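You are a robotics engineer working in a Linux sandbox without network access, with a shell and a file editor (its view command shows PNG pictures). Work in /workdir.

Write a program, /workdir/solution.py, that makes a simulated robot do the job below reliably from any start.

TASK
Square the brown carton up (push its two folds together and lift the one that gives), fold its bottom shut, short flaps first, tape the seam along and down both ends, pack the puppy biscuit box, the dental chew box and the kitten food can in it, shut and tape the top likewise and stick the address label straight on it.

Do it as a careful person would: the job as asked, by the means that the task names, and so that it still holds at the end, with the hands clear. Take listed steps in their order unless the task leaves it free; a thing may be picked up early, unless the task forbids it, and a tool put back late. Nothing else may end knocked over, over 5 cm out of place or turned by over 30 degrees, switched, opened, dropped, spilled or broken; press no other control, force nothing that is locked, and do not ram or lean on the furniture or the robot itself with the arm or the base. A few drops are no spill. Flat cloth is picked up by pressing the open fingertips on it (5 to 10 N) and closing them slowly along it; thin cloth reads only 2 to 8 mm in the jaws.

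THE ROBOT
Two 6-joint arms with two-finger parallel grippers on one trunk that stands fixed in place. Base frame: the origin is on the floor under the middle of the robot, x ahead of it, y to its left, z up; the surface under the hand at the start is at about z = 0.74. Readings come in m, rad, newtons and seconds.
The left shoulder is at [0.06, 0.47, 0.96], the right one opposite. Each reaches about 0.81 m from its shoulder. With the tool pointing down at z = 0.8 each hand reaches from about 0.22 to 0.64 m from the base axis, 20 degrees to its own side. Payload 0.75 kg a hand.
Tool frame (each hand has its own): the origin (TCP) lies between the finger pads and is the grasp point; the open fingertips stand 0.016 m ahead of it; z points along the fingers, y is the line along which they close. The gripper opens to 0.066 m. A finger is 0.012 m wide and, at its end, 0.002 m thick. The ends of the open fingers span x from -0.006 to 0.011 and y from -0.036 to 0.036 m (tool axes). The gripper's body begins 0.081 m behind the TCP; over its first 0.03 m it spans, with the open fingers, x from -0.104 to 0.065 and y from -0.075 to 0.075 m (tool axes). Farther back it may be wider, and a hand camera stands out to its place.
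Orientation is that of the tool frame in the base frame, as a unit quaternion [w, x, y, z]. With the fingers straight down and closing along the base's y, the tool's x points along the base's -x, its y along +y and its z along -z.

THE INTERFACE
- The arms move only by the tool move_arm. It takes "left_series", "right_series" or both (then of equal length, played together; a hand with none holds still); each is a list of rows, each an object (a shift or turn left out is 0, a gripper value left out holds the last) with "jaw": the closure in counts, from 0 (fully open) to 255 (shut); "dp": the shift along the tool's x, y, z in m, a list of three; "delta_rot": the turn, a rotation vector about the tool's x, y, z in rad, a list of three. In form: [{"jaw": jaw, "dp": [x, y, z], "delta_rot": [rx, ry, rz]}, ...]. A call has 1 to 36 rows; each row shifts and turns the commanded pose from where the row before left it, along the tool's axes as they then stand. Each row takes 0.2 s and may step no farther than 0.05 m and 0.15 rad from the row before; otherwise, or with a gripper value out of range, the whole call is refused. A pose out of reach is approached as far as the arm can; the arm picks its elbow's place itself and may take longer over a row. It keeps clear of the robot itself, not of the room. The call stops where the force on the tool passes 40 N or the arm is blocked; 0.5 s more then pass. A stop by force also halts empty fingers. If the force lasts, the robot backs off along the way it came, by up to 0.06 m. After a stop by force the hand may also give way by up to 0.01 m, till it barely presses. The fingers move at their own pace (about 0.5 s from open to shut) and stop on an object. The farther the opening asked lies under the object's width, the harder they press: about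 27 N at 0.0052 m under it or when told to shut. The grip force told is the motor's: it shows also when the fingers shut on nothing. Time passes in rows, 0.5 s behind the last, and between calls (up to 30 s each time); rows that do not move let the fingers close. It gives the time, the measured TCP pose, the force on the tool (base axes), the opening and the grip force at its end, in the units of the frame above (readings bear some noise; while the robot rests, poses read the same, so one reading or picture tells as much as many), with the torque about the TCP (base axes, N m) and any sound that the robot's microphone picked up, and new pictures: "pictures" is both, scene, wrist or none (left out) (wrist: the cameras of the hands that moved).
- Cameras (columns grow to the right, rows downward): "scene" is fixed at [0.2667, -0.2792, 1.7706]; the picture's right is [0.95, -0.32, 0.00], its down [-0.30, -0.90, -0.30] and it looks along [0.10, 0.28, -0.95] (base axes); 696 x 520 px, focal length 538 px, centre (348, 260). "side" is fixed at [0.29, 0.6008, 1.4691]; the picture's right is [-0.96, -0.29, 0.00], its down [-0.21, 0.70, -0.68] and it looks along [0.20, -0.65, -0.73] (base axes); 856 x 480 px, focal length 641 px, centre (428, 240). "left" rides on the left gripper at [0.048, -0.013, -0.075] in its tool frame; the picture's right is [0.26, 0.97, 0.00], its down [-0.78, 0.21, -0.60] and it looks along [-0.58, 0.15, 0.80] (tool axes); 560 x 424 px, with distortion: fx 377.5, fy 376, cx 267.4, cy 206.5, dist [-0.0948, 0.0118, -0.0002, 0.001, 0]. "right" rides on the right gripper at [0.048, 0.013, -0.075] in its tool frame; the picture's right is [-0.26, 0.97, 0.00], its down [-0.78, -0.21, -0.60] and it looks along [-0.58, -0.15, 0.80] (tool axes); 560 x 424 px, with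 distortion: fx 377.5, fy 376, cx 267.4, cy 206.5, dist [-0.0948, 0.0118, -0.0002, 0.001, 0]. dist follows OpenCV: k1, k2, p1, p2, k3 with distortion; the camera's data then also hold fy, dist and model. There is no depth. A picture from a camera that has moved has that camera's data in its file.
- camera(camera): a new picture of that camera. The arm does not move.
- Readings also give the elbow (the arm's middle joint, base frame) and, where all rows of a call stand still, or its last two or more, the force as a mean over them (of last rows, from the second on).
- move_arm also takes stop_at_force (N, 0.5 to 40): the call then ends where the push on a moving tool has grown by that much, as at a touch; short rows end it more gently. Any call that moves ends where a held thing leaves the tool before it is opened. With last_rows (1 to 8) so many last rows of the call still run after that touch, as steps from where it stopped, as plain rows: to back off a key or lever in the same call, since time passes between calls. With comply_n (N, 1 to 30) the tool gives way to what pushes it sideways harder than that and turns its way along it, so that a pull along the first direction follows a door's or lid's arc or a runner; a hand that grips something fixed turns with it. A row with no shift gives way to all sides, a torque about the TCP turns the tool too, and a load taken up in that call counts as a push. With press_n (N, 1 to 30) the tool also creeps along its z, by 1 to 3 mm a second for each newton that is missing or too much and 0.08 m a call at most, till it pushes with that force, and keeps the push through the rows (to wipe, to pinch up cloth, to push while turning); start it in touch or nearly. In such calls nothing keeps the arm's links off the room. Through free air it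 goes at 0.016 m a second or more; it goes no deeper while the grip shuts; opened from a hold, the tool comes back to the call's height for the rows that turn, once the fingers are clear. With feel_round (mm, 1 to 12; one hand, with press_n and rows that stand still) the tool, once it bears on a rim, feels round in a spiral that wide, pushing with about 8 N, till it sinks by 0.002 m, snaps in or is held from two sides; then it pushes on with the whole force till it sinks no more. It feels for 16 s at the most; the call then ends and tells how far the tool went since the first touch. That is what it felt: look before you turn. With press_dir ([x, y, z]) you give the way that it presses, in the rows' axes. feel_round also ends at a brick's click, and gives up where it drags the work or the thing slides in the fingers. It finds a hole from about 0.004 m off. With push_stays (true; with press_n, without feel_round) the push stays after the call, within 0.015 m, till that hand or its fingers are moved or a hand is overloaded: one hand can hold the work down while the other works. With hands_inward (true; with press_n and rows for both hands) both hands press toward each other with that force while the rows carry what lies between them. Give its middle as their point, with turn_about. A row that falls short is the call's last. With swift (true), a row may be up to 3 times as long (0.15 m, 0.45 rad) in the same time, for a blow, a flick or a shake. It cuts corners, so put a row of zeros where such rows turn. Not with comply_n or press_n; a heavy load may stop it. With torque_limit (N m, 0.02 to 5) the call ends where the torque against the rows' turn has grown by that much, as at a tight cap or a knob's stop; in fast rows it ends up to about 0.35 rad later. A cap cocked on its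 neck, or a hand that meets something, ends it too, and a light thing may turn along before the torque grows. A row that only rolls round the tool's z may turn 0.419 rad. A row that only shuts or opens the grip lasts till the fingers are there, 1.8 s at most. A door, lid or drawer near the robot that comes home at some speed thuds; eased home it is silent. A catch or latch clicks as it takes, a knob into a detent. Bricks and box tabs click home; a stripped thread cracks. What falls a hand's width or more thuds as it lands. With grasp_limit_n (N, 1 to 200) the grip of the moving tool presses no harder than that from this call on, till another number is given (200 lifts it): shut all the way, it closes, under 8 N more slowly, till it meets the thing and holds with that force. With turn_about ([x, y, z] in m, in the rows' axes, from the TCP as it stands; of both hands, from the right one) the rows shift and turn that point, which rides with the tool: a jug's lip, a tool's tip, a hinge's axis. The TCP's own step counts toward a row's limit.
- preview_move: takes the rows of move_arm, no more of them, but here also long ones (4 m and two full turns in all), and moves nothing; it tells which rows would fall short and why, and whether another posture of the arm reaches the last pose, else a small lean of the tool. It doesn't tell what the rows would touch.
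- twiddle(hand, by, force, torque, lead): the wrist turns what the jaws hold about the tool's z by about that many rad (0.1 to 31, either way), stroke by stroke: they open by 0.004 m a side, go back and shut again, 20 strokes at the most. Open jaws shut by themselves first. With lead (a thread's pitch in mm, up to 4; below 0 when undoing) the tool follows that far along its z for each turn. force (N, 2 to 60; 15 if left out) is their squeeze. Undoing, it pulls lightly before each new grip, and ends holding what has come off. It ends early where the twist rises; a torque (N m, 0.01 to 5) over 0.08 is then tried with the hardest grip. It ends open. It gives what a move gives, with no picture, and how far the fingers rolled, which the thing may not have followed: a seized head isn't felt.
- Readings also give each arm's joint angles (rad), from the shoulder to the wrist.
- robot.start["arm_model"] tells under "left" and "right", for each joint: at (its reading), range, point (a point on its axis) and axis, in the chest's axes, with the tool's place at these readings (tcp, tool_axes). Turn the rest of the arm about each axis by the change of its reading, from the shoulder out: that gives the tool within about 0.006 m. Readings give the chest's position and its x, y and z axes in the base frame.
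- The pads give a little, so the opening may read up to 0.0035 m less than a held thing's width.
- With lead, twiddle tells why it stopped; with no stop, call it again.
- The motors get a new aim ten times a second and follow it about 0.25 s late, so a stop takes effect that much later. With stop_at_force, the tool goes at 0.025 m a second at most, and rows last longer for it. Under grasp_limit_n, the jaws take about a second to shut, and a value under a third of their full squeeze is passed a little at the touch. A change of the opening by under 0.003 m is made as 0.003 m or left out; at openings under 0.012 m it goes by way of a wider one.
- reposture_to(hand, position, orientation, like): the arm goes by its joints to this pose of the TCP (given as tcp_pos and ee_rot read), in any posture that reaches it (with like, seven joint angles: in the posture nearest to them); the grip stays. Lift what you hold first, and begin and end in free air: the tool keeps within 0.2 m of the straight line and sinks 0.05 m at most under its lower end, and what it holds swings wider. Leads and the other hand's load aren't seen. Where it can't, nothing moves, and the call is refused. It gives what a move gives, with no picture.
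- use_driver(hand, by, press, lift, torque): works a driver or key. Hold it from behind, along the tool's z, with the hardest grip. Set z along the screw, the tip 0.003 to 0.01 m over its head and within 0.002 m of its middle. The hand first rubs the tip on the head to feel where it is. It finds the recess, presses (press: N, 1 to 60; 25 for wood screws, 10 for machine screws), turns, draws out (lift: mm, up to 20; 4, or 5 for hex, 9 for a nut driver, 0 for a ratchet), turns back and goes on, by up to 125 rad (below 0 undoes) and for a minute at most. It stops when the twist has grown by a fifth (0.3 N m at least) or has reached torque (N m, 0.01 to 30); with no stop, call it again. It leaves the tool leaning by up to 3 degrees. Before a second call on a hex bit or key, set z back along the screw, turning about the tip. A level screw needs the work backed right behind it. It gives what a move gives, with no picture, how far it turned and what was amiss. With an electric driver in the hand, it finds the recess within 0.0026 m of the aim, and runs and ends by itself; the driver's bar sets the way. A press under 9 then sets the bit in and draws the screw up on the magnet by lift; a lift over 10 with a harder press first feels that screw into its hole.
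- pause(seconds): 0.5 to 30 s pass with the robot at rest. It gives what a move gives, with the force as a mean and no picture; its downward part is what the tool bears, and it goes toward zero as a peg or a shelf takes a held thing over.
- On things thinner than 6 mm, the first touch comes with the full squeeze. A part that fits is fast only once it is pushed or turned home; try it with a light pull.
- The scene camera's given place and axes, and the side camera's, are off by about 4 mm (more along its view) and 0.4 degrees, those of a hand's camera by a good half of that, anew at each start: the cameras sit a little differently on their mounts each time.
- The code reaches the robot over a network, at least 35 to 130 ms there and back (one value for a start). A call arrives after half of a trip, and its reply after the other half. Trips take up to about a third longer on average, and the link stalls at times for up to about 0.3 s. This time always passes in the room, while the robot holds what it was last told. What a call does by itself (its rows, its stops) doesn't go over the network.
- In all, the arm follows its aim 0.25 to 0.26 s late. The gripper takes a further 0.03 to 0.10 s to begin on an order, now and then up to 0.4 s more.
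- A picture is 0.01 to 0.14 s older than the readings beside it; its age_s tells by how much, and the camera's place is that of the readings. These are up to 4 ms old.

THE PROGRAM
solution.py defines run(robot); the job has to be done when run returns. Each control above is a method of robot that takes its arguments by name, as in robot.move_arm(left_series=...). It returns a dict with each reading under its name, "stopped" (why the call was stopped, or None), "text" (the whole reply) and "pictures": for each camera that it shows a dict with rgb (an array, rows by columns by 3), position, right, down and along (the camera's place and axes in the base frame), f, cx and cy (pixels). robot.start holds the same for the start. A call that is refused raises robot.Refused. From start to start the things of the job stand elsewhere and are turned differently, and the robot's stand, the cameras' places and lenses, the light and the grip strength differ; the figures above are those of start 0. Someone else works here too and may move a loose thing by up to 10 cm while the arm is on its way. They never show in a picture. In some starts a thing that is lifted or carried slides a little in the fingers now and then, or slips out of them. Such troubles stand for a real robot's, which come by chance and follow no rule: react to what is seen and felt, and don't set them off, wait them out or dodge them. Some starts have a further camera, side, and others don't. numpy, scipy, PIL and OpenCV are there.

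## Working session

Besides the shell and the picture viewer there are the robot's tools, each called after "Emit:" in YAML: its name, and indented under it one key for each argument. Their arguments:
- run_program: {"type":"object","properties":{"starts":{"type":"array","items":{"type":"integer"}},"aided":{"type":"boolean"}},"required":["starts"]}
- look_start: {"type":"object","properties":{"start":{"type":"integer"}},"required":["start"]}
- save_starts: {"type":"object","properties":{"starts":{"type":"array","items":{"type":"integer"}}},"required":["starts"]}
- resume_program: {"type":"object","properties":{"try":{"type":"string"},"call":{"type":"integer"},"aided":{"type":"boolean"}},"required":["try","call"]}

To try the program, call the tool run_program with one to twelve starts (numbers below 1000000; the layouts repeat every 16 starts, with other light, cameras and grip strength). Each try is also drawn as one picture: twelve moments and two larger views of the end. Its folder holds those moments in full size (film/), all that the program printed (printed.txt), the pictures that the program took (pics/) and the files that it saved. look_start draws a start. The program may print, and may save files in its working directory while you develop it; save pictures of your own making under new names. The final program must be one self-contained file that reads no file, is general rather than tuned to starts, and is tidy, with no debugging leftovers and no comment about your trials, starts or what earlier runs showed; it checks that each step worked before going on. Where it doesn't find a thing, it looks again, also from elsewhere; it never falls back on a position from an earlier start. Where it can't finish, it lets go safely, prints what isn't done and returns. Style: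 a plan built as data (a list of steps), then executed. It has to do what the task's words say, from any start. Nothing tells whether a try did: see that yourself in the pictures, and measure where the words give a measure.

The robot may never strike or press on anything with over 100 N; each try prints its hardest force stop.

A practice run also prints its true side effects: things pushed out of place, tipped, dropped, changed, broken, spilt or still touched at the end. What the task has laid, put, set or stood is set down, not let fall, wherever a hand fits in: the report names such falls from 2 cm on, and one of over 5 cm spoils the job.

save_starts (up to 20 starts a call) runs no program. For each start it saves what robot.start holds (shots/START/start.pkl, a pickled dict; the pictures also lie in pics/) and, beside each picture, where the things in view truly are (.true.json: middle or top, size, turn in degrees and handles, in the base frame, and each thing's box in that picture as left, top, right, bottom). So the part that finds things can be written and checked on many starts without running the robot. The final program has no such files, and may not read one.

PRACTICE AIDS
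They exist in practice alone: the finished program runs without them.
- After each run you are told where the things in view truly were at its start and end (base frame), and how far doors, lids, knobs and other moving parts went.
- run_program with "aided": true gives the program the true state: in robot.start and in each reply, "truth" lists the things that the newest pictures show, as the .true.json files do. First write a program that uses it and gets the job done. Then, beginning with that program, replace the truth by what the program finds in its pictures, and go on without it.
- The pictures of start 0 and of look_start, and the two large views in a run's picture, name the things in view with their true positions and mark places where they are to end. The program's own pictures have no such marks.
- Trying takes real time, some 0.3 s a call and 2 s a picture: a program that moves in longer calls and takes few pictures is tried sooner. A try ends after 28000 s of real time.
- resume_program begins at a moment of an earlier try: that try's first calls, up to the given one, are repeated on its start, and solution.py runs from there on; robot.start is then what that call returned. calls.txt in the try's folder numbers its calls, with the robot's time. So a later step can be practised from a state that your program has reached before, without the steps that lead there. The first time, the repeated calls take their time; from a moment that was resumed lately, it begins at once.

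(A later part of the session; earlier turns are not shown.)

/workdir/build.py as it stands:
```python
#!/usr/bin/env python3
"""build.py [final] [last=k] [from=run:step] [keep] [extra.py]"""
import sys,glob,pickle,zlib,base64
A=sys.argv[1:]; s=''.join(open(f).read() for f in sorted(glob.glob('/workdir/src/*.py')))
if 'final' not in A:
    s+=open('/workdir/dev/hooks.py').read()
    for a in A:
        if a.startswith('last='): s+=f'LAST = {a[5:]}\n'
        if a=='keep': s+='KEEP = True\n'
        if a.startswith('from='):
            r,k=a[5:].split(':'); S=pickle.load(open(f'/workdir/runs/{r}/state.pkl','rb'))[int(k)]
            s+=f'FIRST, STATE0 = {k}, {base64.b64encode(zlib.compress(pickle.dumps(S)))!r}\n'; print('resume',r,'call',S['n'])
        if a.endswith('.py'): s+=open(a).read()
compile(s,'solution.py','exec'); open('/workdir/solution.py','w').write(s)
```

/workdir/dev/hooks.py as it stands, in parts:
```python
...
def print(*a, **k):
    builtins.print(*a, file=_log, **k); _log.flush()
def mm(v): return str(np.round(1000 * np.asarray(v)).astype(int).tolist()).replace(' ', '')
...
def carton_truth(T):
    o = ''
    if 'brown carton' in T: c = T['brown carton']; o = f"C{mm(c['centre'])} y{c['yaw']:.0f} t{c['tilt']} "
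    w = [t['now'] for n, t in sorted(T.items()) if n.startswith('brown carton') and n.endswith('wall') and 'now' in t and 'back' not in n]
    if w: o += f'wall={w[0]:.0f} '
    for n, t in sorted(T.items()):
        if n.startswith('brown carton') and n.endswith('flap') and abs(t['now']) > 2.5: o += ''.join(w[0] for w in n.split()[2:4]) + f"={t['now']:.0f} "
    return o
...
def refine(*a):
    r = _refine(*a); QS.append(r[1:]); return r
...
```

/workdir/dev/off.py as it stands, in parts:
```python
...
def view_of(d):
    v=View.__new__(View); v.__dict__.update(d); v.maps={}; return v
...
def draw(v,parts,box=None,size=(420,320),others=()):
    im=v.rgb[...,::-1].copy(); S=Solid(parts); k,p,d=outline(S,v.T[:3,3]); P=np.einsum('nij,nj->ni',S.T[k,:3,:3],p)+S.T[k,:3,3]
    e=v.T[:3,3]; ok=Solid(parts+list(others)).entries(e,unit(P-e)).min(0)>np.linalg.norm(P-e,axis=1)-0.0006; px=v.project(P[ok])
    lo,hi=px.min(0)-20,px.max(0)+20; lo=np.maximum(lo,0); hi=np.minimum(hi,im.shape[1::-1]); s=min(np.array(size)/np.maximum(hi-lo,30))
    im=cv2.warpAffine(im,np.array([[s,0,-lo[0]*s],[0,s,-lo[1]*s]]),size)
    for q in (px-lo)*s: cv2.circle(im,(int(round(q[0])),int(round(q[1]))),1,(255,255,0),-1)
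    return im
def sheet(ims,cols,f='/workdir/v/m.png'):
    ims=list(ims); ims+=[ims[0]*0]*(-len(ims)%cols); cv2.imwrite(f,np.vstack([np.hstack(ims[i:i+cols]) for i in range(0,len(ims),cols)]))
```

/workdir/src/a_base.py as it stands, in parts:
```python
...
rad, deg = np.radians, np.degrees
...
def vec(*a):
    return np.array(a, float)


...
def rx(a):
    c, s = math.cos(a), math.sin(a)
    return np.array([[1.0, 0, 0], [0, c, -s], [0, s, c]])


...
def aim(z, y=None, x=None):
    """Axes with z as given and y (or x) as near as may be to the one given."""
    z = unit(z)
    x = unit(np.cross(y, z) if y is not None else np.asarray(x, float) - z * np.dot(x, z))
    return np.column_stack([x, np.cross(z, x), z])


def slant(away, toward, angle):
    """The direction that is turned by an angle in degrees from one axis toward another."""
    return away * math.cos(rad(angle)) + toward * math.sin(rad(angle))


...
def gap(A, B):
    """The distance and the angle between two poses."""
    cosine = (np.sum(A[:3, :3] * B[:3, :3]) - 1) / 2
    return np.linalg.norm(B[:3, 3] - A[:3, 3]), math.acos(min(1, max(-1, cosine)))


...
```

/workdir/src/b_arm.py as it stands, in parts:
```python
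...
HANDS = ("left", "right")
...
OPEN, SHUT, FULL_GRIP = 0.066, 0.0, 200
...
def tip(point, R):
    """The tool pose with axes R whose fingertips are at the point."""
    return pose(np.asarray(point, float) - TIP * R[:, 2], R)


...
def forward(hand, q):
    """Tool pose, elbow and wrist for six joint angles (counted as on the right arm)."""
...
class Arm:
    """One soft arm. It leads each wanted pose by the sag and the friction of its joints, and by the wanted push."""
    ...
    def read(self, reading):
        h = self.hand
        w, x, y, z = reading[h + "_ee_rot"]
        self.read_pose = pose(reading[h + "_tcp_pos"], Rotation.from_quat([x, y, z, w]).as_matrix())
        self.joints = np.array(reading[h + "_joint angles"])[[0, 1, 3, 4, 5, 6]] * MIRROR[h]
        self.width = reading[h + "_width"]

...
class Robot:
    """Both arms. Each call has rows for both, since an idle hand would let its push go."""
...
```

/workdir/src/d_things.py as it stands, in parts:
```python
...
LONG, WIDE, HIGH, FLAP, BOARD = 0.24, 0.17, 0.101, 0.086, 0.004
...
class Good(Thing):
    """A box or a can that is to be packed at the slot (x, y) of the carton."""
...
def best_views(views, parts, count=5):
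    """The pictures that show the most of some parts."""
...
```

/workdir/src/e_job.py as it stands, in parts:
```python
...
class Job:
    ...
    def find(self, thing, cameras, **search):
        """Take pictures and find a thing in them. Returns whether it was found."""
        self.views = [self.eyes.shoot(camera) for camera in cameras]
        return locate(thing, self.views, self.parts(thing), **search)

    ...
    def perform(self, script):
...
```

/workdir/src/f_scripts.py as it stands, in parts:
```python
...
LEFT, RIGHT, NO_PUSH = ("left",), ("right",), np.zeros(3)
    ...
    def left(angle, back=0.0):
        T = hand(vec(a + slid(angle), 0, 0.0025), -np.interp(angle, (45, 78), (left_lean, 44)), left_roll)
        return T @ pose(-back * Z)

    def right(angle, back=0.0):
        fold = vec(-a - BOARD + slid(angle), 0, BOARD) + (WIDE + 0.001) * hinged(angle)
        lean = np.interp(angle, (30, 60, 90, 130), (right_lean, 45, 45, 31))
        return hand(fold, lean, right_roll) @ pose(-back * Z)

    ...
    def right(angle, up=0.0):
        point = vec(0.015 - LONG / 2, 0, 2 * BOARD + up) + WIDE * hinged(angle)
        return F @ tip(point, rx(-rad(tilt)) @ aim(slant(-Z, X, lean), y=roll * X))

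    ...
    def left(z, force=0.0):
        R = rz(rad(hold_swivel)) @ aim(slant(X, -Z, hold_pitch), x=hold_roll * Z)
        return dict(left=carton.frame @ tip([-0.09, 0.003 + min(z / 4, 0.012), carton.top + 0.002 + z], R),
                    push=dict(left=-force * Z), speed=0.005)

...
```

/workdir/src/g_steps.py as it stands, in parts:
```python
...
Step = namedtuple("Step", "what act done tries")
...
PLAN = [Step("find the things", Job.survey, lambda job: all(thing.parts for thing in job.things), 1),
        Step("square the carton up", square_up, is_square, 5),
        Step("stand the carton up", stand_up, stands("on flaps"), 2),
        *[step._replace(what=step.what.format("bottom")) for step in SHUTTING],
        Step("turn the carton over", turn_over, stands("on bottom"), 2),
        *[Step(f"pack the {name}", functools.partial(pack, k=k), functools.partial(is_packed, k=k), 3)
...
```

```bash
cd /workdir && grep -l "tilt 30 shut\|^tilt y" runs/*/log.txt runs/*/printed.txt 2>/dev/null | while read f; do echo $f; grep "^tilt\|^square" $f | cut -c1-170; done; for f in 27 28 29 30; do echo "=== $f"; cut -c1-260 exp/e$f.py; done
```

```text
runs/050_start0/log.txt
tilt y -35 0 half diff 4.85 Fz 0.1 moved 3.9 z 0.7559
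tilt y -25 0 half diff 5.1 Fz 1.0 moved 2.3 z 0.756
tilt y -15 0 half diff 5.15 Fz 1.2 moved 2.6 z 0.755
tilt y -8 0 half diff 4.5 Fz 1.7 moved 3.1 z 0.7555
tilt y 0 0 half diff 6.9 Fz 0.7 moved -1.9 z 0.7548
tilt y 15 0 half diff 7.85 Fz 2.9 moved -5.4 z 0.7571
tilt y 35 0 half diff 6.85 Fz 2.3 moved 0.9 z 0.7601
tilt y -35 0.066 half diff 4.65 Fz 1.4 moved 6.4 z 0.7563
tilt y -25 0.066 half diff 5.15 Fz 1.3 moved 4.0 z 0.756
tilt y -15 0.066 half diff 5.0 Fz 1.7 moved 4.0 z 0.7549
tilt y -8 0.066 half diff 5.25 Fz 1.8 moved 4.7 z 0.755
tilt y 0 0.066 half diff 7.95 Fz 1.1 moved -1.4 z 0.7546
tilt y 15 0.066 half diff 9.1 Fz 2.3 moved -4.6 z 0.7577
tilt y 35 0.066 half diff 6.9 Fz 4.2 moved 0.3 z 0.7601
tilt x 15 0 half diff 7.75 Fz 2.3 moved 7.6 z 0.7555
tilt x 35 0 half diff 8.35 Fz 1.3 moved 10.7 z 0.755
runs/051_start0/log.txt
square open right rise 0.017 0.013 [ 3.9  0.2 -3.7] [ 2.6 -3.8 -3.7] C[0.461, -0.198, 0.757] yaw-92.0 tilt2 bw=91.7 lw=88.3 rw=88.3 
tilt 30 shut rise 0.0 -0.001 [ 2.8  1.8 -2.5] [ 0.7 -4.6 -2.1] C[0.464, -0.199, 0.742] yaw-92.0 tilt0 bw=93.5 lw=86.5 rw=86.5 
tilt 30 left only rise -0.001 0.015 [ 2.6  0.9 -1.8] [ 1.9 -3.4 -3.7] C[0.464, -0.198, 0.749] yaw-92.0 tilt4 bw=99.0 lw=81.0 rw=81.0 
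tilt 15 shut rise 0.018 0.014 [ 4.1 -1.2 -4.1] [ 0.8 -3.9 -2.5] C[0.461, -0.182, 0.758] yaw-92.0 tilt1 bw=102.0 lw=78.0 rw=78.0 
tilt 30 shut centre rise 0.0 0.006 [ 3.1 -1.6 -1.7] [ 2.5 -2.5 -3. ] C[0.463, -0.182, 0.745] yaw-91.0 tilt1 bw=103.7 lw=76.3 rw=76.3 
runs/052_start0/log.txt
tilt y -32 | s1 moved 1.5 F[-7.8 -9.  16.5] | s-1 moved -4.3 F[3.5 4.8 5.1]
tilt y -22 | s1 moved 2.2 F[-7.5 -9.1 16.5] | s-1 moved -3.8 F[2.2 5.4 2.3]
tilt y 0 | s1 moved 0.5 F[-10.1 -10.9  17. ] | s-1 moved -8.0 F[2.7 3.1 1.4]
tilt y 22 | s1 moved 3.2 F[-5.6 -8.5 15.5] | s-1 moved -11.8 F[ 2.5  2.1 -0.4]
tilt y 32 | s1 moved 4.2 F[-3.4 -4.9  8.6] | s-1 moved -10.1 F[ 2.7  2.7 -0.4]
tilt x 32 | s1 moved 1.9 F[-7.3 -8.8 19.5] | s-1 moved -8.1 F[3.7 4.4 3.5]
=== 27
def main(b):
    cal0(b)
    for h in HANDS: b.anchor(h)
    RL=aim([0,-0.5,-1],x=-Y); RR=aim([0,0.5,-1],y=Y); x=0.45
    jgo(b,None,left=tip([x,0.02,0.80],RL),right=tip([x,-0.415,0.80],RR),jaws={'left':0,'right':0})
    b.go(left=tip([x,0.018,0.743],RL),right=tip([x,-0.415,0.749],RR),speed=0.01)
    b.go('in',left=tip([x,0.0095,0.7415],RL),right=tip([x,-0.4055,0.749],RR),push={'left':[0,0,-3]},speed=0.003)
    b.go('F',push={'left':[0,-12,-3],'right':[0,12,0]})
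    def hinge(t,yA): return vec(x,yA-0.24-0.17*math.cos(rad(t)),0.744+0.17*math.sin(rad(t)))
    def cage(t,yA,w,extra=0.0):
        h=rad(t/2); d=vec(0,math.cos(h),-math.sin(h))
        return tip(hinge(t,yA)+d*(extra+(w/2-0.004/math.cos(h))/math.tan(h)),aim(d,y=Y+Z))
    b.go('lift',right=[tip(hinge(t,0.007)+vec(0,-0.0025,-0.001),RR) for t in (6,12,20,30)],speed=0.005)
    yA=lambda t: np.interp(t,[30,70],[0.007,-0.10])
    L=lambda t: tip([x,yA(t)+0.0025,0.7425],RL)
    ts=(40,50,60)
    b.go('60',left=[L(t) for t in ts],right=[tip(hinge(t,yA(t))+vec(0,-0.001,0),aim([0,np.interp(t,[30,60],[0.5,1.7]),-1],y=Y)) for t in ts],push={'left':[0,-2,-1],'right':[0,2,-0.5]},speed=0.008)
    for w in (0.01,0.02,0.03,0.04): b.go(f'cage {w}',right=cage(60,yA(60),w),jaws={'right':w},speed=0.004)
    b.cam('side')
    ts=(70,80,90)
    b.go('90',left=[L(t) if t<75 else tip([x,-0.0975,0.7435],aim([0,-0.8,-1],x=-Y)) for t in ts],right=[cage(t,yA(t),0.04,0.001) for t in ts],push={'left':[0,-1,0],'right':[0,0,-4]},speed=0.008)
    b.go('leftaway',left=up(b.left.goal,0,0.06,0.06),push={'left':[0,0,0]})
    b.cam('side')
=== 28
def main(b):
    x=0.45; yA=-0.076
    def hinge(t): return vec(x,yA-0.24-0.17*math.cos(rad(t)),0.744+0.17*math.sin(rad(t)))
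    def cage(t):
        h=rad(min(t,100)/2); d=vec(0,math.cos(h),-math.sin(h))
        return tip(hinge(t)-0.001*d,aim(d,y=Y+Z))
    b.go('80',right=[cage(t) for t in (65,70,78)],push={'left':[0,-1,0],'right':[0,1,-4]},speed=0.008)
    b.go('leftaway',left=up(b.left.goal,0,0.1,0.1),right=cage(90),push={'left':[0,0,0],'right':[0,0,-5]})
    b.go(left=up(b.left.goal,0,0.15,0.1))
    b.cam('side')
    for top in (110,130,150):
        b.go(f'over {top}',right=[cage(t) for t in range(90,top+1,5)],push={'right':[0,0,-3]},speed=0.008)
        b.wait(2)
        for lo in range(top-20,89,-20): b.go(f'back {lo}',right=[cage(t) for t in range(lo+20,lo-1,-5)],push={'right':[0,0,0]},speed=0.008)
    b.cam('side')
=== 29
def main(b):
    cal0(b)
    for h in HANDS: b.anchor(h)
    RL=lambda t: aim([0,-t,-1],y=Y); RR=lambda t: aim([0,t,-1],y=Y); x=0.44
    jgo(b,None,left=tip([x,0.02,0.80],RL(0.45)),right=tip([x,-0.415,0.80],RR(0.5)),jaws={'left':0,'right':0})
    b.go(left=tip([x,0.018,0.743],RL(0.45)),right=tip([x,-0.415,0.749],RR(0.5)),speed=0.01)
    b.go(left=tip([x,0.0095,0.7415],RL(0.45)),right=tip([x,-0.4055,0.749],RR(0.5)),push={'left':[0,0,-3]},speed=0.003)
    b.go('F',push={'left':[0,-12,-3],'right':[0,12,0]})
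    yA=lambda t: np.interp(t,[30,70],[0.003,-0.075])
    def hinge(t): return vec(x,yA(t)-0.24-0.17*math.cos(rad(t)),0.744+0.17*math.sin(rad(t)))
    def C(t):
        h=rad(np.clip(t,0,100)/2); d=vec(0,math.cos(h),-math.sin(h))
        return tip(hinge(t)-0.001*d,RR(np.interp(t,[30,60,90,130],[0.5,1,1,0.6])))
    b.go('lift',right=[C(t) for t in (6,12,20,30)],speed=0.005)
    L=lambda t: tip([x,yA(t)+0.004,0.7425],RL(np.interp(t,[40,70],[0.45,0.95])))
    ts=(40,50,60,70)
    b.go('70',left=[L(t) for t in ts],right=[C(t) for t in ts],push={'left':[0,-2,-1],'right':[0,2,-0.5]},speed=0.008)
    b.go('96',right=[C(t) for t in (80,90,96)],push={'left':[0,-1,0],'right':[0,1,-6]},speed=0.008)
    b.go('leftaway',left=up(b.left.goal,0,0.06,0.05),push={'left':[0,0,0]})
    b.go(left=up(b.left.goal,0,0.2,0.15))
    b.cam('side')
    for top in (110,130,150):
        b.go(f'over {top}',right=[C(t) for t in range(95,top+1,5)],push={'right':[0,0,-4]},speed=0.008)
        b.wait(2)
        for lo in range(top-15,94,-20): b.go(f'back {lo}',right=[C(t) for t in range(lo+15,lo-1,-5)],push={'right':[0,0,-1]},speed=0.008)
    b.cam('side')
=== 30
def main(b):
    RR=lambda t: aim([0,t,-1],y=Y); x=0.44
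    def C(t): return tip(vec(x,-0.316-0.17*math.cos(rad(t)),0.745+0.17*math.sin(rad(t))),RR(1))
    for t in (85,75,65,55): b.go(f'back {t}',right=[C(t+5),C(t)],push={'right':[0,0,0]},speed=0.005)
    b.go('away',right=up(b.right.goal,0,-0.05,0.05))
    b.wait(5); b.wait(20)
    b.cam('side')
```

```bash
cd /workdir && for f in $(grep -l "\] F8\|\] over 110" runs/*/log.txt runs/*/printed.txt 2>/dev/null); do echo $f; grep -A2 "\] F\|\] up\|\] arc\|\] lift\|\] over\|\] 96\|\] back" $f | sed 's/ r\[[^]]*\]//; s/yaw//' | cut -c1-120 | head -48; done 2>/dev/null | head -130
```

```text
runs/030_start0/log.txt
      l tip[0.441 0.019 0.742] e[ 1.  1. -1.] F[-2.5  2.8  1.3] w0.0
      r tip[ 0.439 -0.415  0.748] e[-1.  0. -1.] F[-0.5  1.1  1.3] w0.0
[6] in t=16.4 C[0.458, -0.117, 0.743] -89.0 tilt0 bw=178.0 lw=2.0 
      l tip[0.441 0.011 0.742] e[1. 2. 0.] F[-1.7  4.6  5.5] w0.0
      r tip[ 0.441 -0.407  0.748] e[ 1. -2. -1.] F[ 1.8 -2.2 -0.6] w0.0
[7] F8 t=17.4 C[0.461, -0.118, 0.743] -90.0 tilt0 bw=178.0 lw=2.0 
      l tip[0.442 0.011 0.742] e[2. 1. 0.] F[-1.7 10.   5.9] w0.0
      r tip[ 0.44  -0.408  0.747] e[ 0. -2. -2.] F[  0.3 -10.2  -0.2] w0.0
[8] up t=18.9 C[0.461, -0.118, 0.743] -90.0 tilt1 bw=176.1 lw=3.9 
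      l tip[0.443 0.01  0.742] e[3. 1. 0.] F[-0.3  8.9  3.7] w0.0
      r tip[ 0.44  -0.407  0.757] e[-0. -2. -0.] F[ 1.3 -8.8 -2.9] w0.0
[9] wait t=21.5 C[0.461, -0.118, 0.743] -90.0 tilt1 bw=176.0 lw=4.0 
[10] arc 10 t=22.9 C[0.461, -0.119, 0.745] -90.0 tilt1 bw=172.1 lw=7.9 
      l tip[0.443 0.01  0.742] e[3. 1. 0.] F[-1.3  9.9  5.6] w0.0
      r tip[ 0.441 -0.406  0.773] e[ 1. -3.  0.] F[ 2.1 -9.3 -2.2] w0.0
[11] arc 20 t=25.0 C[0.462, -0.119, 0.743] -90.0 tilt0 bw=158.8 lw=21.2 
      l tip[0.443 0.01  0.742] e[3. 0. 1.] F[-1.  10.2  6.8] w0.0
      r tip[ 0.441 -0.397  0.804] e[ 1. -2.  2.] F[-0.1 -9.5 -1.2] w0.0
[12] arc 30 t=27.0 C[0.462, -0.119, 0.743] -90.0 tilt0 bw=148.0 lw=32.0 
      l tip[0.443 0.01  0.741] e[ 3.  1. -0.] F[-0.7 10.4  6.6] w0.0
      r tip[ 0.443 -0.383  0.833] e[ 2. -1.  3.] F[-1.  -8.8  0.3] w0.0
runs/034_start0/log.txt
      l tip[ 0.458 -0.066  0.741] e[ 8.  5. -1.] F[2.5 1.  2.9] w0.0
      r tip[ 0.45  -0.356  0.91 ] e[ 0. -3. -0.] F[ 3.  -3.2  0.1] w0.0
[10] leftaway t=23.3 C[0.461, -0.141, 0.742] -91.0 tilt0 bw=163.2 lw=16.8 
      l tip[0.452 0.029 0.845] e[2. 0. 2.] F[ 5.1 -3.1 -1.6] w0.0
      r tip[ 0.448 -0.318  0.909] e[-2. -1. -5.] F[ 0.1 -0.1 -1.9] w0.0
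[13] over 110 t=28.1 C[0.461, -0.141, 0.742] -91.0 tilt0 bw=163.2 lw=16.8 
      r tip[ 0.448 -0.26   0.9  ] e[-2. -2. -5.] F[-3.5 -0.7 -0.2] w0.0
[14] wait t=30.8 C[0.461, -0.141, 0.742] -91.0 tilt0 bw=163.2 lw=16.8 
[15] back 90 t=33.2 C[0.461, -0.141, 0.742] -91.0 tilt0 bw=163.2 
      r tip[ 0.45  -0.317  0.914] e[ 0. -1. -1.] F[-0.3  0.1  1.9] w0.0
[16] over 130 t=37.2 C[0.461, -0.141, 0.742] -91.0 tilt0 bw=163.2 lw=16.8 
      r tip[ 0.447 -0.209  0.87 ] e[-3. -1. -5.] F[-2.  -1.4  0.6] w0.0
[17] wait t=39.9 C[0.461, -0.141, 0.742] -91.0 tilt0 bw=163.2 lw=16.8 
[18] back 110 t=42.3 C[0.461, -0.141, 0.742] -91.0 tilt0 bw=163.2 lw=16.8 
      r tip[ 0.45  -0.259  0.906] e[ 1. -1.  1.] F[ 3.7  0.8 -1.2] w0.0
[19] back 90 t=44.9 C[0.461, -0.141, 0.742] -91.0 tilt0 bw=163.2 
      r tip[ 0.45  -0.316  0.914] e[ 0.  0. -1.] F[ 0.4 -0.6  1.8] w0.0
[20] over 150 t=50.5 C[0.461, -0.141, 0.742] -91.0 tilt0 bw=163.2 lw=16.8 
      r tip[ 0.448 -0.171  0.825] e[-1. -1. -5.] F[-2.2 -2.1  1.1] w0.0
[21] wait t=53.1 C[0.461, -0.141, 0.742] -91.0 tilt0 bw=163.2 lw=16.8 
[22] back 130 t=55.6 C[0.461, -0.141, 0.742] -91.0 tilt0 bw=163.2 lw=16.8 
      r tip[ 0.451 -0.207  0.876] e[ 1. -0.  1.] F[ 3.   1.2 -1.7] w0.0
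[23] back 110 t=58.0 C[0.461, -0.141, 0.742] -91.0 tilt0 bw=163.2 lw=16.8 
      r tip[ 0.45  -0.259  0.905] e[ 0. -0.  1.] F[ 3.   0.9 -2.9] w0.0
[24] back 90 t=60.4 C[0.461, -0.141, 0.742] -91.0 tilt0 bw=163.2 
      r tip[ 0.45  -0.317  0.914] e[-0.  0. -1.] F[-0.3  0.3  1. ] w0.0
runs/035_start0/log.txt
[6] F t=11.8 C[0.46, -0.111, 0.742] -90.0 tilt0 bw=178.0 lw=2.0 
      l tip[0.441 0.012 0.74 ] e[ 1.  2. -1.] F[-2.2 14.1  3.2] w0.0
      r tip[ 0.438 -0.399  0.748] e[-2.  7. -1.] F[  1.2 -10.3   0.2] w0.0
[7] lift t=16.0 C[0.461, -0.11, 0.766] -90.0 tilt12 bw=178.0 lw=2.0 
      l tip[0.44 0.01 0.74] e[ 0.  0. -1.] F[-2.1 15.8  4. ] w0.0
      r tip[ 0.443 -0.392  0.832] e[ 3. -6.  2.] F[ -1.2 -14.5   0.3] w0.0
[8] 70 t=19.1 C[0.474, -0.188, 0.756] -96.0 tilt5 bw=110.6 lw=69.4 
      l tip[ 0.467 -0.063  0.766] e[26.  8. 23.] F[-2.5 12.9 20.5] w0.0
      r tip[ 0.44  -0.375  0.904] e[-0. -1.  0.] F[-1.  -2.5 -2.1] w0.0
[9] 96 t=21.9 C[0.475, -0.189, 0.755] -95.0 tilt6 bw=82.5 lw=97.5 
      l tip[ 0.467 -0.064  0.766] e[27.  7. 23.] F[ 0.6  6.3 17.7] w0.0
      r tip[ 0.441 -0.301  0.916] e[ 1. -3.  2.] F[ 0.4 -1.4  5.2] w0.0
[10] leftaway t=23.3 C[0.467, -0.183, 0.742] -92.0 tilt0 bw=89.5 lw=90.5 
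      l tip[ 0.441 -0.011  0.794] e[1. 0. 2.] F[ 3.5 -3.7 -1.7] w0.0
      r tip[ 0.441 -0.299  0.916] e[ 1. -1.  2.] F[ 1.3 -1.5  2.3] w0.0
[13] over 110 t=28.1 C[0.467, -0.183, 0.742] -92.0 tilt0 bw=73.5 
      r tip[ 0.44  -0.252  0.909] e[-0.  6.  4.] F[-2.4  0.8  8.9] w0.0
[14] wait t=30.8 C[0.467, -0.183, 0.742] -92.0 tilt0 bw=73.5 
[15] back 95 t=32.9 C[0.467, -0.179, 0.742] -93.0 tilt0 bw=92.3 
      r tip[ 0.44  -0.303  0.916] e[ 0. -2.  2.] F[1.5 0.  0.5] w0.0
[16] over 130 t=36.5 C[0.464, -0.202, 0.742] -91.0 tilt0 bw=47.0 lw=133.0 
      r tip[ 0.436 -0.204  0.872] e[-4.  3. -3.] F[-3.5 -0.2  3.1] w0.0
[17] wait t=39.2 C[0.464, -0.203, 0.742] -91.0 tilt0 bw=47.0 lw=133.0 
[18] back 115 t=41.3 C[0.464, -0.202, 0.742] -91.0 tilt0 bw=63.6 lw=116.4 
      r tip[ 0.44  -0.245  0.899] e[ 0. -1.  0.] F[ 3.9 -0.1 -0.9] w0.0
[19] back 95 t=43.7 C[0.464, -0.202, 0.742] -91.0 tilt0 bw=83.7 
      r tip[ 0.441 -0.301  0.915] e[ 1. -0.  1.] F[3.1 0.6 0. ] w0.0
[20] over 150 t=48.9 C[0.478, -0.174, 0.742] -91.0 tilt0 bw=45.0 lw=135.0 
      r tip[ 0.459 -0.171  0.866] e[18. -3. 36.] F[ -9.6 -13.4  35.7] w0.0
[21] wait t=51.6 C[0.478, -0.174, 0.742] -91.0 tilt0 bw=45.0 lw=135.0 
[22] back 135 t=53.6 C[0.471, -0.195, 0.742] -90.0 tilt0 bw=45.0 lw=135.0 
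      r tip[ 0.44  -0.193  0.868] e[0. 2. 3.] F[3.2 2.4 0. ] w0.0
[23] back 115 t=55.8 C[0.471, -0.197, 0.742] -90.0 tilt0 bw=65.1 lw=114.9 
      r tip[ 0.44  -0.243  0.901] e[0. 1. 2.] F[2.8 1.  1.4] w0.0
[24] back 95 t=58.1 C[0.471, -0.197, 0.742] -90.0 tilt0 bw=85.5 
      r tip[ 0.441 -0.302  0.916] e[ 1. -1.  2.] F[2.1 0.1 0. ] w0.0
```

```bash
cd /workdir && cat > dev/x1.py <<'E'


def level(z, roll):
    return aim(z, x=roll * np.cross(Z, z))
def trial(job):
    carton, robot = job.carton, job.robot; link = robot.link
    a, c, w = LONG / 2, -LONG / 2 - WIDE, 0.04
    Robot.move = _move
    def plan(llean, ltilt, incl, lz, rlean, rz_, fork):
        F = carton.frame; ahead = F[:3, 0]
        def L(out, z):
            d = rx(-rad(ltilt)) @ slant(-Z, X, -llean)
            return F @ tip(vec(a + out, 0.0, z), aim(d, y=X) if incl else aim(d, x=np.cross(X if 0 else Z, d) * np.sign(np.cross(Z, d) @ aim(d, y=X)[:, 0])))
        def R(out, z):
            A = aim(slant(-Z, X, rlean), y=X)
            return F @ tip(vec(c - out, 0.0, z) + (w / 2 * A[:, 1] if fork else 0), A)
        return F, ahead, L, R
    first = True
    cases = [(24, 15, 0, 0, 22, z, 1) for z in (0.004, 0.007, 0.009, 0.011, 0.013)] + [(24, 15, 1, 0, 22, z, 1) for z in (0.007, 0.010)] + [(24, 15, 0, 0.002, 22, z, 1) for z in (0.004, 0.007, 0.010)] + [(32, 15, 0, 0, 22, z, 1) for z in (0.007, 0.010)]
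    for case in cases:
        F, ahead, L, R = plan(*case); lz, z = case[3], case[5]
        if first:
            job.perform([dict(left=L(0.012, 0.08), right=R(0.012, 0.08), travel=True, jaws=dict(left=OPEN, right=OPEN))]); job.find(carton, HANDS); F, ahead, L, R = plan(*case); first = False
        job.perform([dict(left=L(0.009, 0.02), right=R(0.009, 0.02), jaws=dict(left=SHUT, right=w), speed=0.012, dwell=2, feel=HANDS),
                     dict(left=L(0.009, 0.001), right=R(0.009, 0.001), push=dict(left=-3 * Z, right=-3 * Z), speed=0.005, feel=HANDS)])
        o = f'{case} off1 {mm(robot.left.offset)}{mm(robot.right.offset)} '
        job.perform([dict(dwell=1, feel=HANDS)])
        o += f'off2 {mm(robot.left.offset)}{mm(robot.right.offset)} '
        job.perform([dict(left=L(0.009, 0.001 + lz), right=R(0.009, 0.001 + z), push=dict(right=NO_PUSH, left=NO_PUSH if lz else -2 * Z), speed=0.004),
                     dict(left=L(0.002, 0.001 + lz), right=R(0.0, 0.001 + z), speed=0.003),
                     dict(push=dict(left=-12 * ahead - (0 if lz else 2) * Z, right=12 * ahead), dwell=1)])
        o += f'\n    sq {mm(robot.left.miss)}{mm(robot.right.miss)} {carton_truth(link.truth)}'
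        if (robot.right.miss - robot.left.miss) @ ahead < 0.02:
            for f in (12, 18, 24, 30):
                job.perform([dict(right=R(0, 0.016 + z), push=dict(left=-f * ahead - (0 if lz else 2) * Z, right=f * ahead), speed=0.004, dwell=1)])
                T = link.truth; wall = [t['now'] for n, t in T.items() if n.endswith('left wall') or n.endswith('right wall')]
                o += f' | F{f} {wall[:1]}'
                if wall and wall[0] > 5: break
            o += f' {mm(robot.left.miss)}{mm(robot.right.miss)}'
        print(o)
        job.perform([dict(right=R(0, 0.001 + z), push=dict(left=-4 * ahead, right=4 * ahead), speed=0.004), dict(push=dict(left=NO_PUSH, right=NO_PUSH)),
                     dict(left=L(0.012, 0.004), right=R(0.012, z), speed=0.005, may_stop=True), dict(left=L(0.012, 0.07), right=R(0.012, 0.07), jaws=dict(left=OPEN, right=OPEN), dwell=2)])
        job.find(carton, HANDS)
PLAN[1:] = [Step('trial', trial, lambda job: True, 1)]
E
./build.py dev/x1.py
python3 - <<'E'
exec(open('/workdir/dev/off.py').read())
for n in range(16):
    s=pickle.load(open(f'/workdir/shots/{n}/start.pkl','rb')); o=''
    for h in HANDS:
        a=Arm(h,s); o+=f' {1000*gap(forward(h,a.joints)[0],a.read_pose)[0]:.1f}'
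    print(n,s['chest position'],o,end=' | ')
d=pickle.load(open('/workdir/runs/089_start2/look30.pkl','rb')); V=[view_of(v) for v in d['views']]
g=Good('b',(0.105,0.052,0.038),'orange+white',0); ims=[]
for st in (vec(0.311,0.421,rad(-12)),vec(0.417,0.117,rad(24))):
    r=refine(g,st,V,[]); print(r); g.state=r[0]; ims+=[draw(v,g.parts,size=(300,240)) for v in best_views(V,g.parts,4)]
sheet(ims,4)
E
```

```text
0 [0.0, 0.0, 0.96]  0.5 0.8 | 1 [0.0001, 0.0, 0.96]  0.5 1.0 | 2 [0.0, 0.0, 0.9602]  0.7 0.8 | 3 [-0.0, -0.0001, 0.9598]  0.6 0.6 | 4 [0.0001, -0.0001, 0.96]  0.2 0.7 | 5 [0.0001, -0.0002, 0.9601]  0.7 0.3 | 6 [-0.0001, -0.0, 0.96]  0.4 0.5 | 7 [-0.0001, 0.0, 0.96]  0.6 0.7 | 8 [0.0001, -0.0, 0.96]  0.4 0.6 | 9 [-0.0002, 0.0, 0.96]  0.9 0.6 | 10 [-0.0, -0.0001, 0.96]  0.6 0.8 | 11 [0.0001, 0.0001, 0.9601]  0.6 0.6 | 12 [-0.0001, -0.0001, 0.96]  0.1 0.8 | 13 [-0.0002, -0.0001, 0.9599]  0.6 0.6 | 14 [0.0, 0.0002, 0.96]  0.6 0.9 | 15 [0.0001, -0.0, 0.9599]  0.7 0.7 | (array([ 0.304,  0.433, -0.105]), np.float64(51.55732487440109), np.float64(0.6709160062906553))
(array([0.418, 0.117, 0.407]), np.float64(219.9555317670107), np.float64(0.7855530502583017))
```

View /workdir/v/m.png

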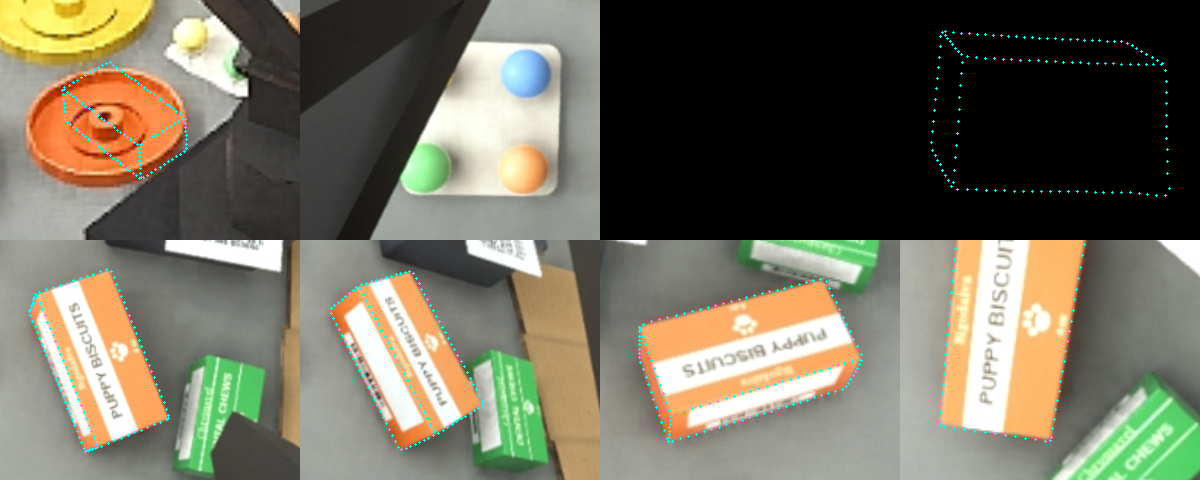

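Emit:
run_program:
  starts: [0,3]
  aided: true

```text
start 0: the program ran to its end; ended at 88 s after 41 calls; force stops 0; side effects: wj carton is still touched; wj carton left is still touched; picture: runs/090_start0/film.png
truly, at the start (base frame, m): brown carton middle [0.46, -0.113, 0.742], turned -90.0 degrees; puppy biscuit box middle [0.445, 0.137, 0.759], turned -86.0 degrees; brown carton inside top [0.415, -0.113, 0.828], turned -90.0 degrees; dental chew box middle [0.316, 0.192, 0.756], turned 68.0 degrees; kitten food can middle [0.369, 0.095, 0.759], turned -88.0 degrees; address label middle [0.575, 0.147, 0.815], turned -90.0 degrees; brown carton left bottom flap middle [0.37, -0.077, 0.749], turned to 0.0 degrees (shut 90.0, open 0.0); brown carton front bottom flap middle [0.366, -0.113, 0.742], turned to 0.0 degrees (shut 90.0, open 0.0); brown carton left wall middle [0.46, -0.077, 0.749], turned to 2.0 degrees (shut 90.0, open 0.0); orange ball middle [0.327, 0.301, 0.762], turned -90.0 degrees; brown carton back bottom flap middle [0.366, -0.282, 0.752], turned to 0.0 degrees (shut 90.0, open 0.0); blue ball middle [0.389, 0.301, 0.762], turned -90.0 degrees; brown carton back wall middle [0.46, -0.282, 0.752], turned to 178.0 degrees (shut 90.0, open 0.0); brown carton left top flap middle [0.55, -0.077, 0.749], turned to 0.0 degrees (shut 90.0, open 0.0); brown carton front top flap middle [0.554, -0.113, 0.742], turned to 0.0 degrees (shut 90.0, open 0.0); thumb nut middle [0.47, 0.27, 0.747], turned -90.0 degrees
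truly, at the end (base frame, m): brown carton middle [0.46, -0.116, 0.742], turned -90.0 degrees; puppy biscuit box middle [0.445, 0.137, 0.759], turned -86.0 degrees; brown carton inside top [0.415, -0.116, 0.829], turned -90.0 degrees; dental chew box middle [0.316, 0.192, 0.756], turned 68.0 degrees; kitten food can middle [0.369, 0.095, 0.759], turned -88.0 degrees; address label middle [0.575, 0.147, 0.815], turned -90.0 degrees; brown carton left wall middle [0.459, -0.081, 0.749], turned to 2.0 degrees (shut 90.0, open 0.0); brown carton back wall middle [0.46, -0.286, 0.752], turned to 178.0 degrees (shut 90.0, open 0.0); brown carton right top flap middle [0.55, -0.321, 0.745], turned to 0.3 degrees (shut 90.0, open 0.0); brown carton left top flap middle [0.549, -0.08, 0.749], turned to 0.0 degrees (shut 90.0, open 0.0); red tape gun middle [0.476, -0.52, 0.769], turned 3.0 degrees; brown carton left bottom flap middle [0.369, -0.081, 0.749], turned to 0.0 degrees (shut 90.0, open 0.0); brown carton back top flap middle [0.554, -0.285, 0.752], turned to 0.1 degrees (shut 90.0, open 0.0); brown carton back bottom flap middle [0.366, -0.286, 0.751], turned to 0.1 degrees (shut 90.0, open 0.0); brown carton front top flap middle [0.553, -0.116, 0.742], turned to 0.1 degrees (shut 90.0, open 0.0); brown carton front bottom flap middle [0.366, -0.116, 0.742], turned to -0.0 degrees (shut 90.0, open 0.0)
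truly, parts that move: brown carton left bottom flap turns from 90 (shut) to 0 (open) degrees: 0 at the start, 0 to 0 on the way, 0 at the end; brown carton front bottom flap turns from 90 (shut) to 0 (open) degrees: 0 at the start, 0 to 0 on the way, -0 at the end; brown carton left wall turns from 90 (shut) to 0 (open) degrees: 2 at the start, 2 to 2 on the way, 2 at the end; brown carton back bottom flap turns from 90 (shut) to 0 (open) degrees: 0 at the start, 0 to 0.1 on the way, 0.1 at the end; brown carton back wall turns from 90 (shut) to 0 (open) degrees: 178 at the start, 178 to 178 on the way, 178 at the end; brown carton left top flap turns from 90 (shut) to 0 (open) degrees: 0 at the start, 0 to 0 on the way, 0 at the end; brown carton front top flap turns from 90 (shut) to 0 (open) degrees: 0 at the start, 0 to 0.1 on the way, 0.1 at the end; brown carton back top flap turns from 90 (shut) to 0 (open) degrees: 0 at the start, 0 to 0.1 on the way, 0.1 at the end

start 3: the program ran to its end; ended at 234 s after 147 calls; force stops 0; side effects: none; picture: runs/090_start3/film.png
truly, at the start (base frame, m): brown carton middle [0.373, -0.189, 0.742], turned -88.0 degrees; puppy biscuit box middle [0.408, 0.07, 0.759], turned -117.0 degrees; brown carton inside top [0.328, -0.191, 0.828], turned -88.0 degrees; dental chew box middle [0.319, 0.175, 0.756], turned -173.0 degrees; kitten food can middle [0.293, 0.07, 0.759], turned -81.0 degrees; address label middle [0.544, 0.124, 0.815], turned -95.0 degrees; blue ball middle [0.339, 0.251, 0.762], turned -90.0 degrees; thumb nut middle [0.42, 0.221, 0.747], turned -90.0 degrees; orange ball middle [0.277, 0.251, 0.762], turned -90.0 degrees; brown carton left bottom flap middle [0.281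, -0.158, 0.749], turned to 0.0 degrees (shut 90.0, open 0.0); brown carton left wall middle [0.371, -0.154, 0.749], turned to 2.0 degrees (shut 90.0, open 0.0); pompom teaser middle [0.51, 0.217, 0.778], turned -90.0 degrees; brown carton front bottom flap middle [0.279, -0.193, 0.742], turned to 0.0 degrees (shut 90.0, open 0.0); label feeder middle [0.57, 0.121, 0.777], turned -95.0 degrees; ball stand middle [0.308, 0.283, 0.744], turned -90.0 degrees; yellow ball middle [0.339, 0.313, 0.762], turned -90.0 degrees
truly, at the end (base frame, m): brown carton middle [0.357, -0.256, 0.742], turned -75.0 degrees; puppy biscuit box middle [0.408, 0.07, 0.759], turned -117.0 degrees; brown carton inside top [0.314, -0.267, 0.828], turned -75.0 degrees; dental chew box middle [0.319, 0.175, 0.756], turned -173.0 degrees; kitten food can middle [0.293, 0.07, 0.759], turned -81.0 degrees; address label middle [0.544, 0.124, 0.815], turned -95.0 degrees; red tape gun middle [0.476, -0.582, 0.769], turned 6.0 degrees; brown carton right wall middle [0.411, -0.454, 0.745], turned to 2.0 degrees (shut 90.0, open 0.0); brown carton back wall middle [0.401, -0.42, 0.752], turned to 178.0 degrees (shut 90.0, open 0.0); brown carton right bottom flap middle [0.324, -0.477, 0.745], turned to 0.0 degrees (shut 90.0, open 0.0); brown carton left wall middle [0.348, -0.222, 0.749], turned to 2.0 degrees (shut 90.0, open 0.0); brown carton right top flap middle [0.497, -0.43, 0.745], turned to 0.2 degrees (shut 90.0, open 0.0); brown carton left top flap middle [0.435, -0.198, 0.748], turned to 0.2 degrees (shut 90.0, open 0.0); brown carton back bottom flap middle [0.311, -0.444, 0.751], turned to 0.2 degrees (shut 90.0, open 0.0); brown carton back top flap middle [0.492, -0.395, 0.752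], turned to 0.1 degrees (shut 90.0, open 0.0); brown carton left bottom flap middle [0.261, -0.245, 0.749], turned to 0.1 degrees (shut 90.0, open 0.0)
truly, parts that move: brown carton left bottom flap turns from 90 (shut) to 0 (open) degrees: 0 at the start, 0 to 0.1 on the way, 0.1 at the end; brown carton left wall turns from 90 (shut) to 0 (open) degrees: 2 at the start, 2 to 7.1 on the way, 2 at the end; brown carton front bottom flap turns from 90 (shut) to 0 (open) degrees: 0 at the start, 0 to 0.2 on the way, 0.1 at the end; brown carton back wall turns from 90 (shut) to 0 (open) degrees: 178 at the start, 172.9 to 178 on the way, 178 at the end; brown carton back bottom flap turns from 90 (shut) to 0 (open) degrees: 0 at the start, 0 to 0.2 on the way, 0.2 at the end; brown carton back top flap turns from 90 (shut) to 0 (open) degrees: 0 at the start, 0 to 0.1 on the way, 0.1 at the end; brown carton left top flap turns from 90 (shut) to 0 (open) degrees: 0 at the start, 0 to 0.2 on the way, 0.2 at the end; brown carton front top flap turns from 90 (shut) to 0 (open) degrees: 0 at the start, 0 to 0.2 on the way, 0.2 at the end
```

```bash
cd /workdir && for s in 0 3; do echo "=== $s"; grep -v "see\[30\]" runs/090_start$s/log.txt | cut -c1-170; done
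```

```text
=== 0
STEP 0 find the things [0] t=0
STEP 1 trial [30] t=55.9
  see[33] brown carton q0.57/1 [464,-109] [90,178,0,0,0,0] err[4,3,0] -0.3 | C[460,-113,742] y-90 t0 wall=2 
   TXT 41 stopped in row 3 (left hand): the arm was blocked; the commanded pose is now the measured one
Could not trial: a move was stopped (stopped in row 3 (left hand): the arm was blocked; the commanded pose is now the measured one).
NOT DONE trial
END [41] t=88.0
=== 3
STEP 0 find the things [0] t=0
STEP 1 trial [30] t=55.7
  see[33] brown carton q0.69/1 [360,-192] [91,178,0,0,0,0] err[-14,-3,0] -0.7 | C[373,-189,742] y-88 t0 wall=2 
(24, 15, 0, 0, 22, 0.004, 1) off1 [2,-1,-3][2,-1,1] off2 [3,0,-2][3,-1,1] 
    sq [3,-1,-2][3,2,3] C[373,-192,742] y-88 t0 wall=2  | F12 [2.0] | F18 [2.0] | F24 [2.0] | F30 [2.0] [3,-4,-1][0,2,3]
  see[46] brown carton q0.70/1 [373,-209] [90,178,0,0,0,0] err[-11,-3,0] -0.7 | C[383,-206,742] y-89 t0 wall=2 
(24, 15, 0, 0, 22, 0.007, 1) off1 [0,-1,-2][1,0,2] off2 [-1,-2,-4][0,0,2] 
    sq [4,-1,-3][1,1,4] C[384,-209,742] y-89 t0 wall=2  | F12 [6.7] [4,-1,-3][0,2,3]
  see[56] brown carton q0.69/1 [375,-212] [90,178,0,0,0,0] err[-10,-2,0] -1.5 | C[383,-210,742] y-89 t0 wall=2 
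(24, 15, 0, 0, 22, 0.009, 1) off1 [2,-2,-3][1,0,1] off2 [2,-2,-2][1,1,3] 
    sq [4,-1,-3][1,2,4] C[384,-213,742] y-90 t0 wall=2  | F12 [7.1] [4,-1,-3][-1,3,4]
  see[66] brown carton q0.69/1 [375,-215] [89,178,0,0,0,0] err[-10,-2,0] -1.1 | C[384,-213,742] y-90 t0 wall=2 
(24, 15, 0, 0, 22, 0.011, 1) off1 [0,-2,-2][1,0,2] off2 [0,-3,-3][0,0,3] 
    sq [-26,-23,1][-3,21,6] C[369,-236,743] y-81 t0 wall=2 
  see[75] brown carton q0.30/7 NOT FOUND C[367,-239,742] y-80 t0 wall=2 
(24, 15, 0, 0, 22, 0.013, 1) off1 [0,-2,-3][1,0,8] off2 [1,-2,-3][1,0,9] 
    sq [-24,-26,6][-2,20,11] C[367,-239,742] y-80 t0 wall=2 
  see[84] brown carton q0.12/7 NOT FOUND C[367,-239,742] y-80 t0 wall=2 
(24, 15, 1, 0, 22, 0.007, 1) off1 [0,-2,0][0,0,9] off2 [2,-3,-1][0,0,10] 
    sq [-25,-26,6][-5,21,12] C[367,-238,742] y-80 t0 wall=2 
  see[93] brown carton q0.16/7 NOT FOUND C[367,-238,742] y-80 t0 wall=2 
(24, 15, 1, 0, 22, 0.01, 1) off1 [2,-1,0][0,0,8] off2 [2,-1,0][0,0,10] 
    sq [-23,-23,7][-4,20,12] C[367,-238,742] y-80 t0 wall=2 
  see[102] brown carton q0.29/7 NOT FOUND C[367,-238,742] y-80 t0 wall=2 
(24, 15, 0, 0.002, 22, 0.004, 1) off1 [1,-2,-3][1,-1,8] off2 [2,-1,-3][1,-1,10] 
    sq [-23,-26,6][-4,19,11] C[366,-239,742] y-80 t0 wall=2 
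  see[111] brown carton q0.25/7 NOT FOUND C[364,-241,742] y-79 t0 wall=2 
(24, 15, 0, 0.002, 22, 0.007, 1) off1 [1,-2,-3][1,1,9] off2 [2,-2,-3][1,1,9] 
    sq [-24,-27,3][-3,20,11] C[364,-240,742] y-79 t0 wall=2 
  see[120] brown carton q0.17/7 NOT FOUND C[365,-240,742] y-80 t0 wall=2 
(24, 15, 0, 0.002, 22, 0.01, 1) off1 [1,-2,-4][1,0,8] off2 [2,-2,-3][1,0,10] 
    sq [-25,-25,2][-4,20,13] C[364,-240,742] y-79 t0 wall=2 
  see[129] brown carton q0.18/7 NOT FOUND C[364,-240,742] y-79 t0 wall=2 
(32, 15, 0, 0, 22, 0.007, 1) off1 [2,-2,-3][1,0,8] off2 [2,-2,-2][0,0,10] 
    sq [-23,-23,4][-4,20,12] C[364,-240,742] y-79 t0 wall=2 
  see[138] brown carton q0.58/7 [353,-243] [100,178,0,0,0,0] err[-12,-3,0] -0.8 | C[364,-240,742] y-79 t0 wall=2 
(32, 15, 0, 0, 22, 0.01, 1) off1 [3,-1,-3][1,-1,3] off2 [3,-1,-3][0,-2,3] 
    sq [-10,-16,5][-6,23,5] C[358,-255,744] y-75 t1 wall=2 
  see[147] brown carton q0.57/1 [344,-259] [104,178,0,0,0,0] err[-14,-3,0] -0.9 | C[357,-256,742] y-75 t0 wall=2 
ALL DONE
END [147] t=233.4
```

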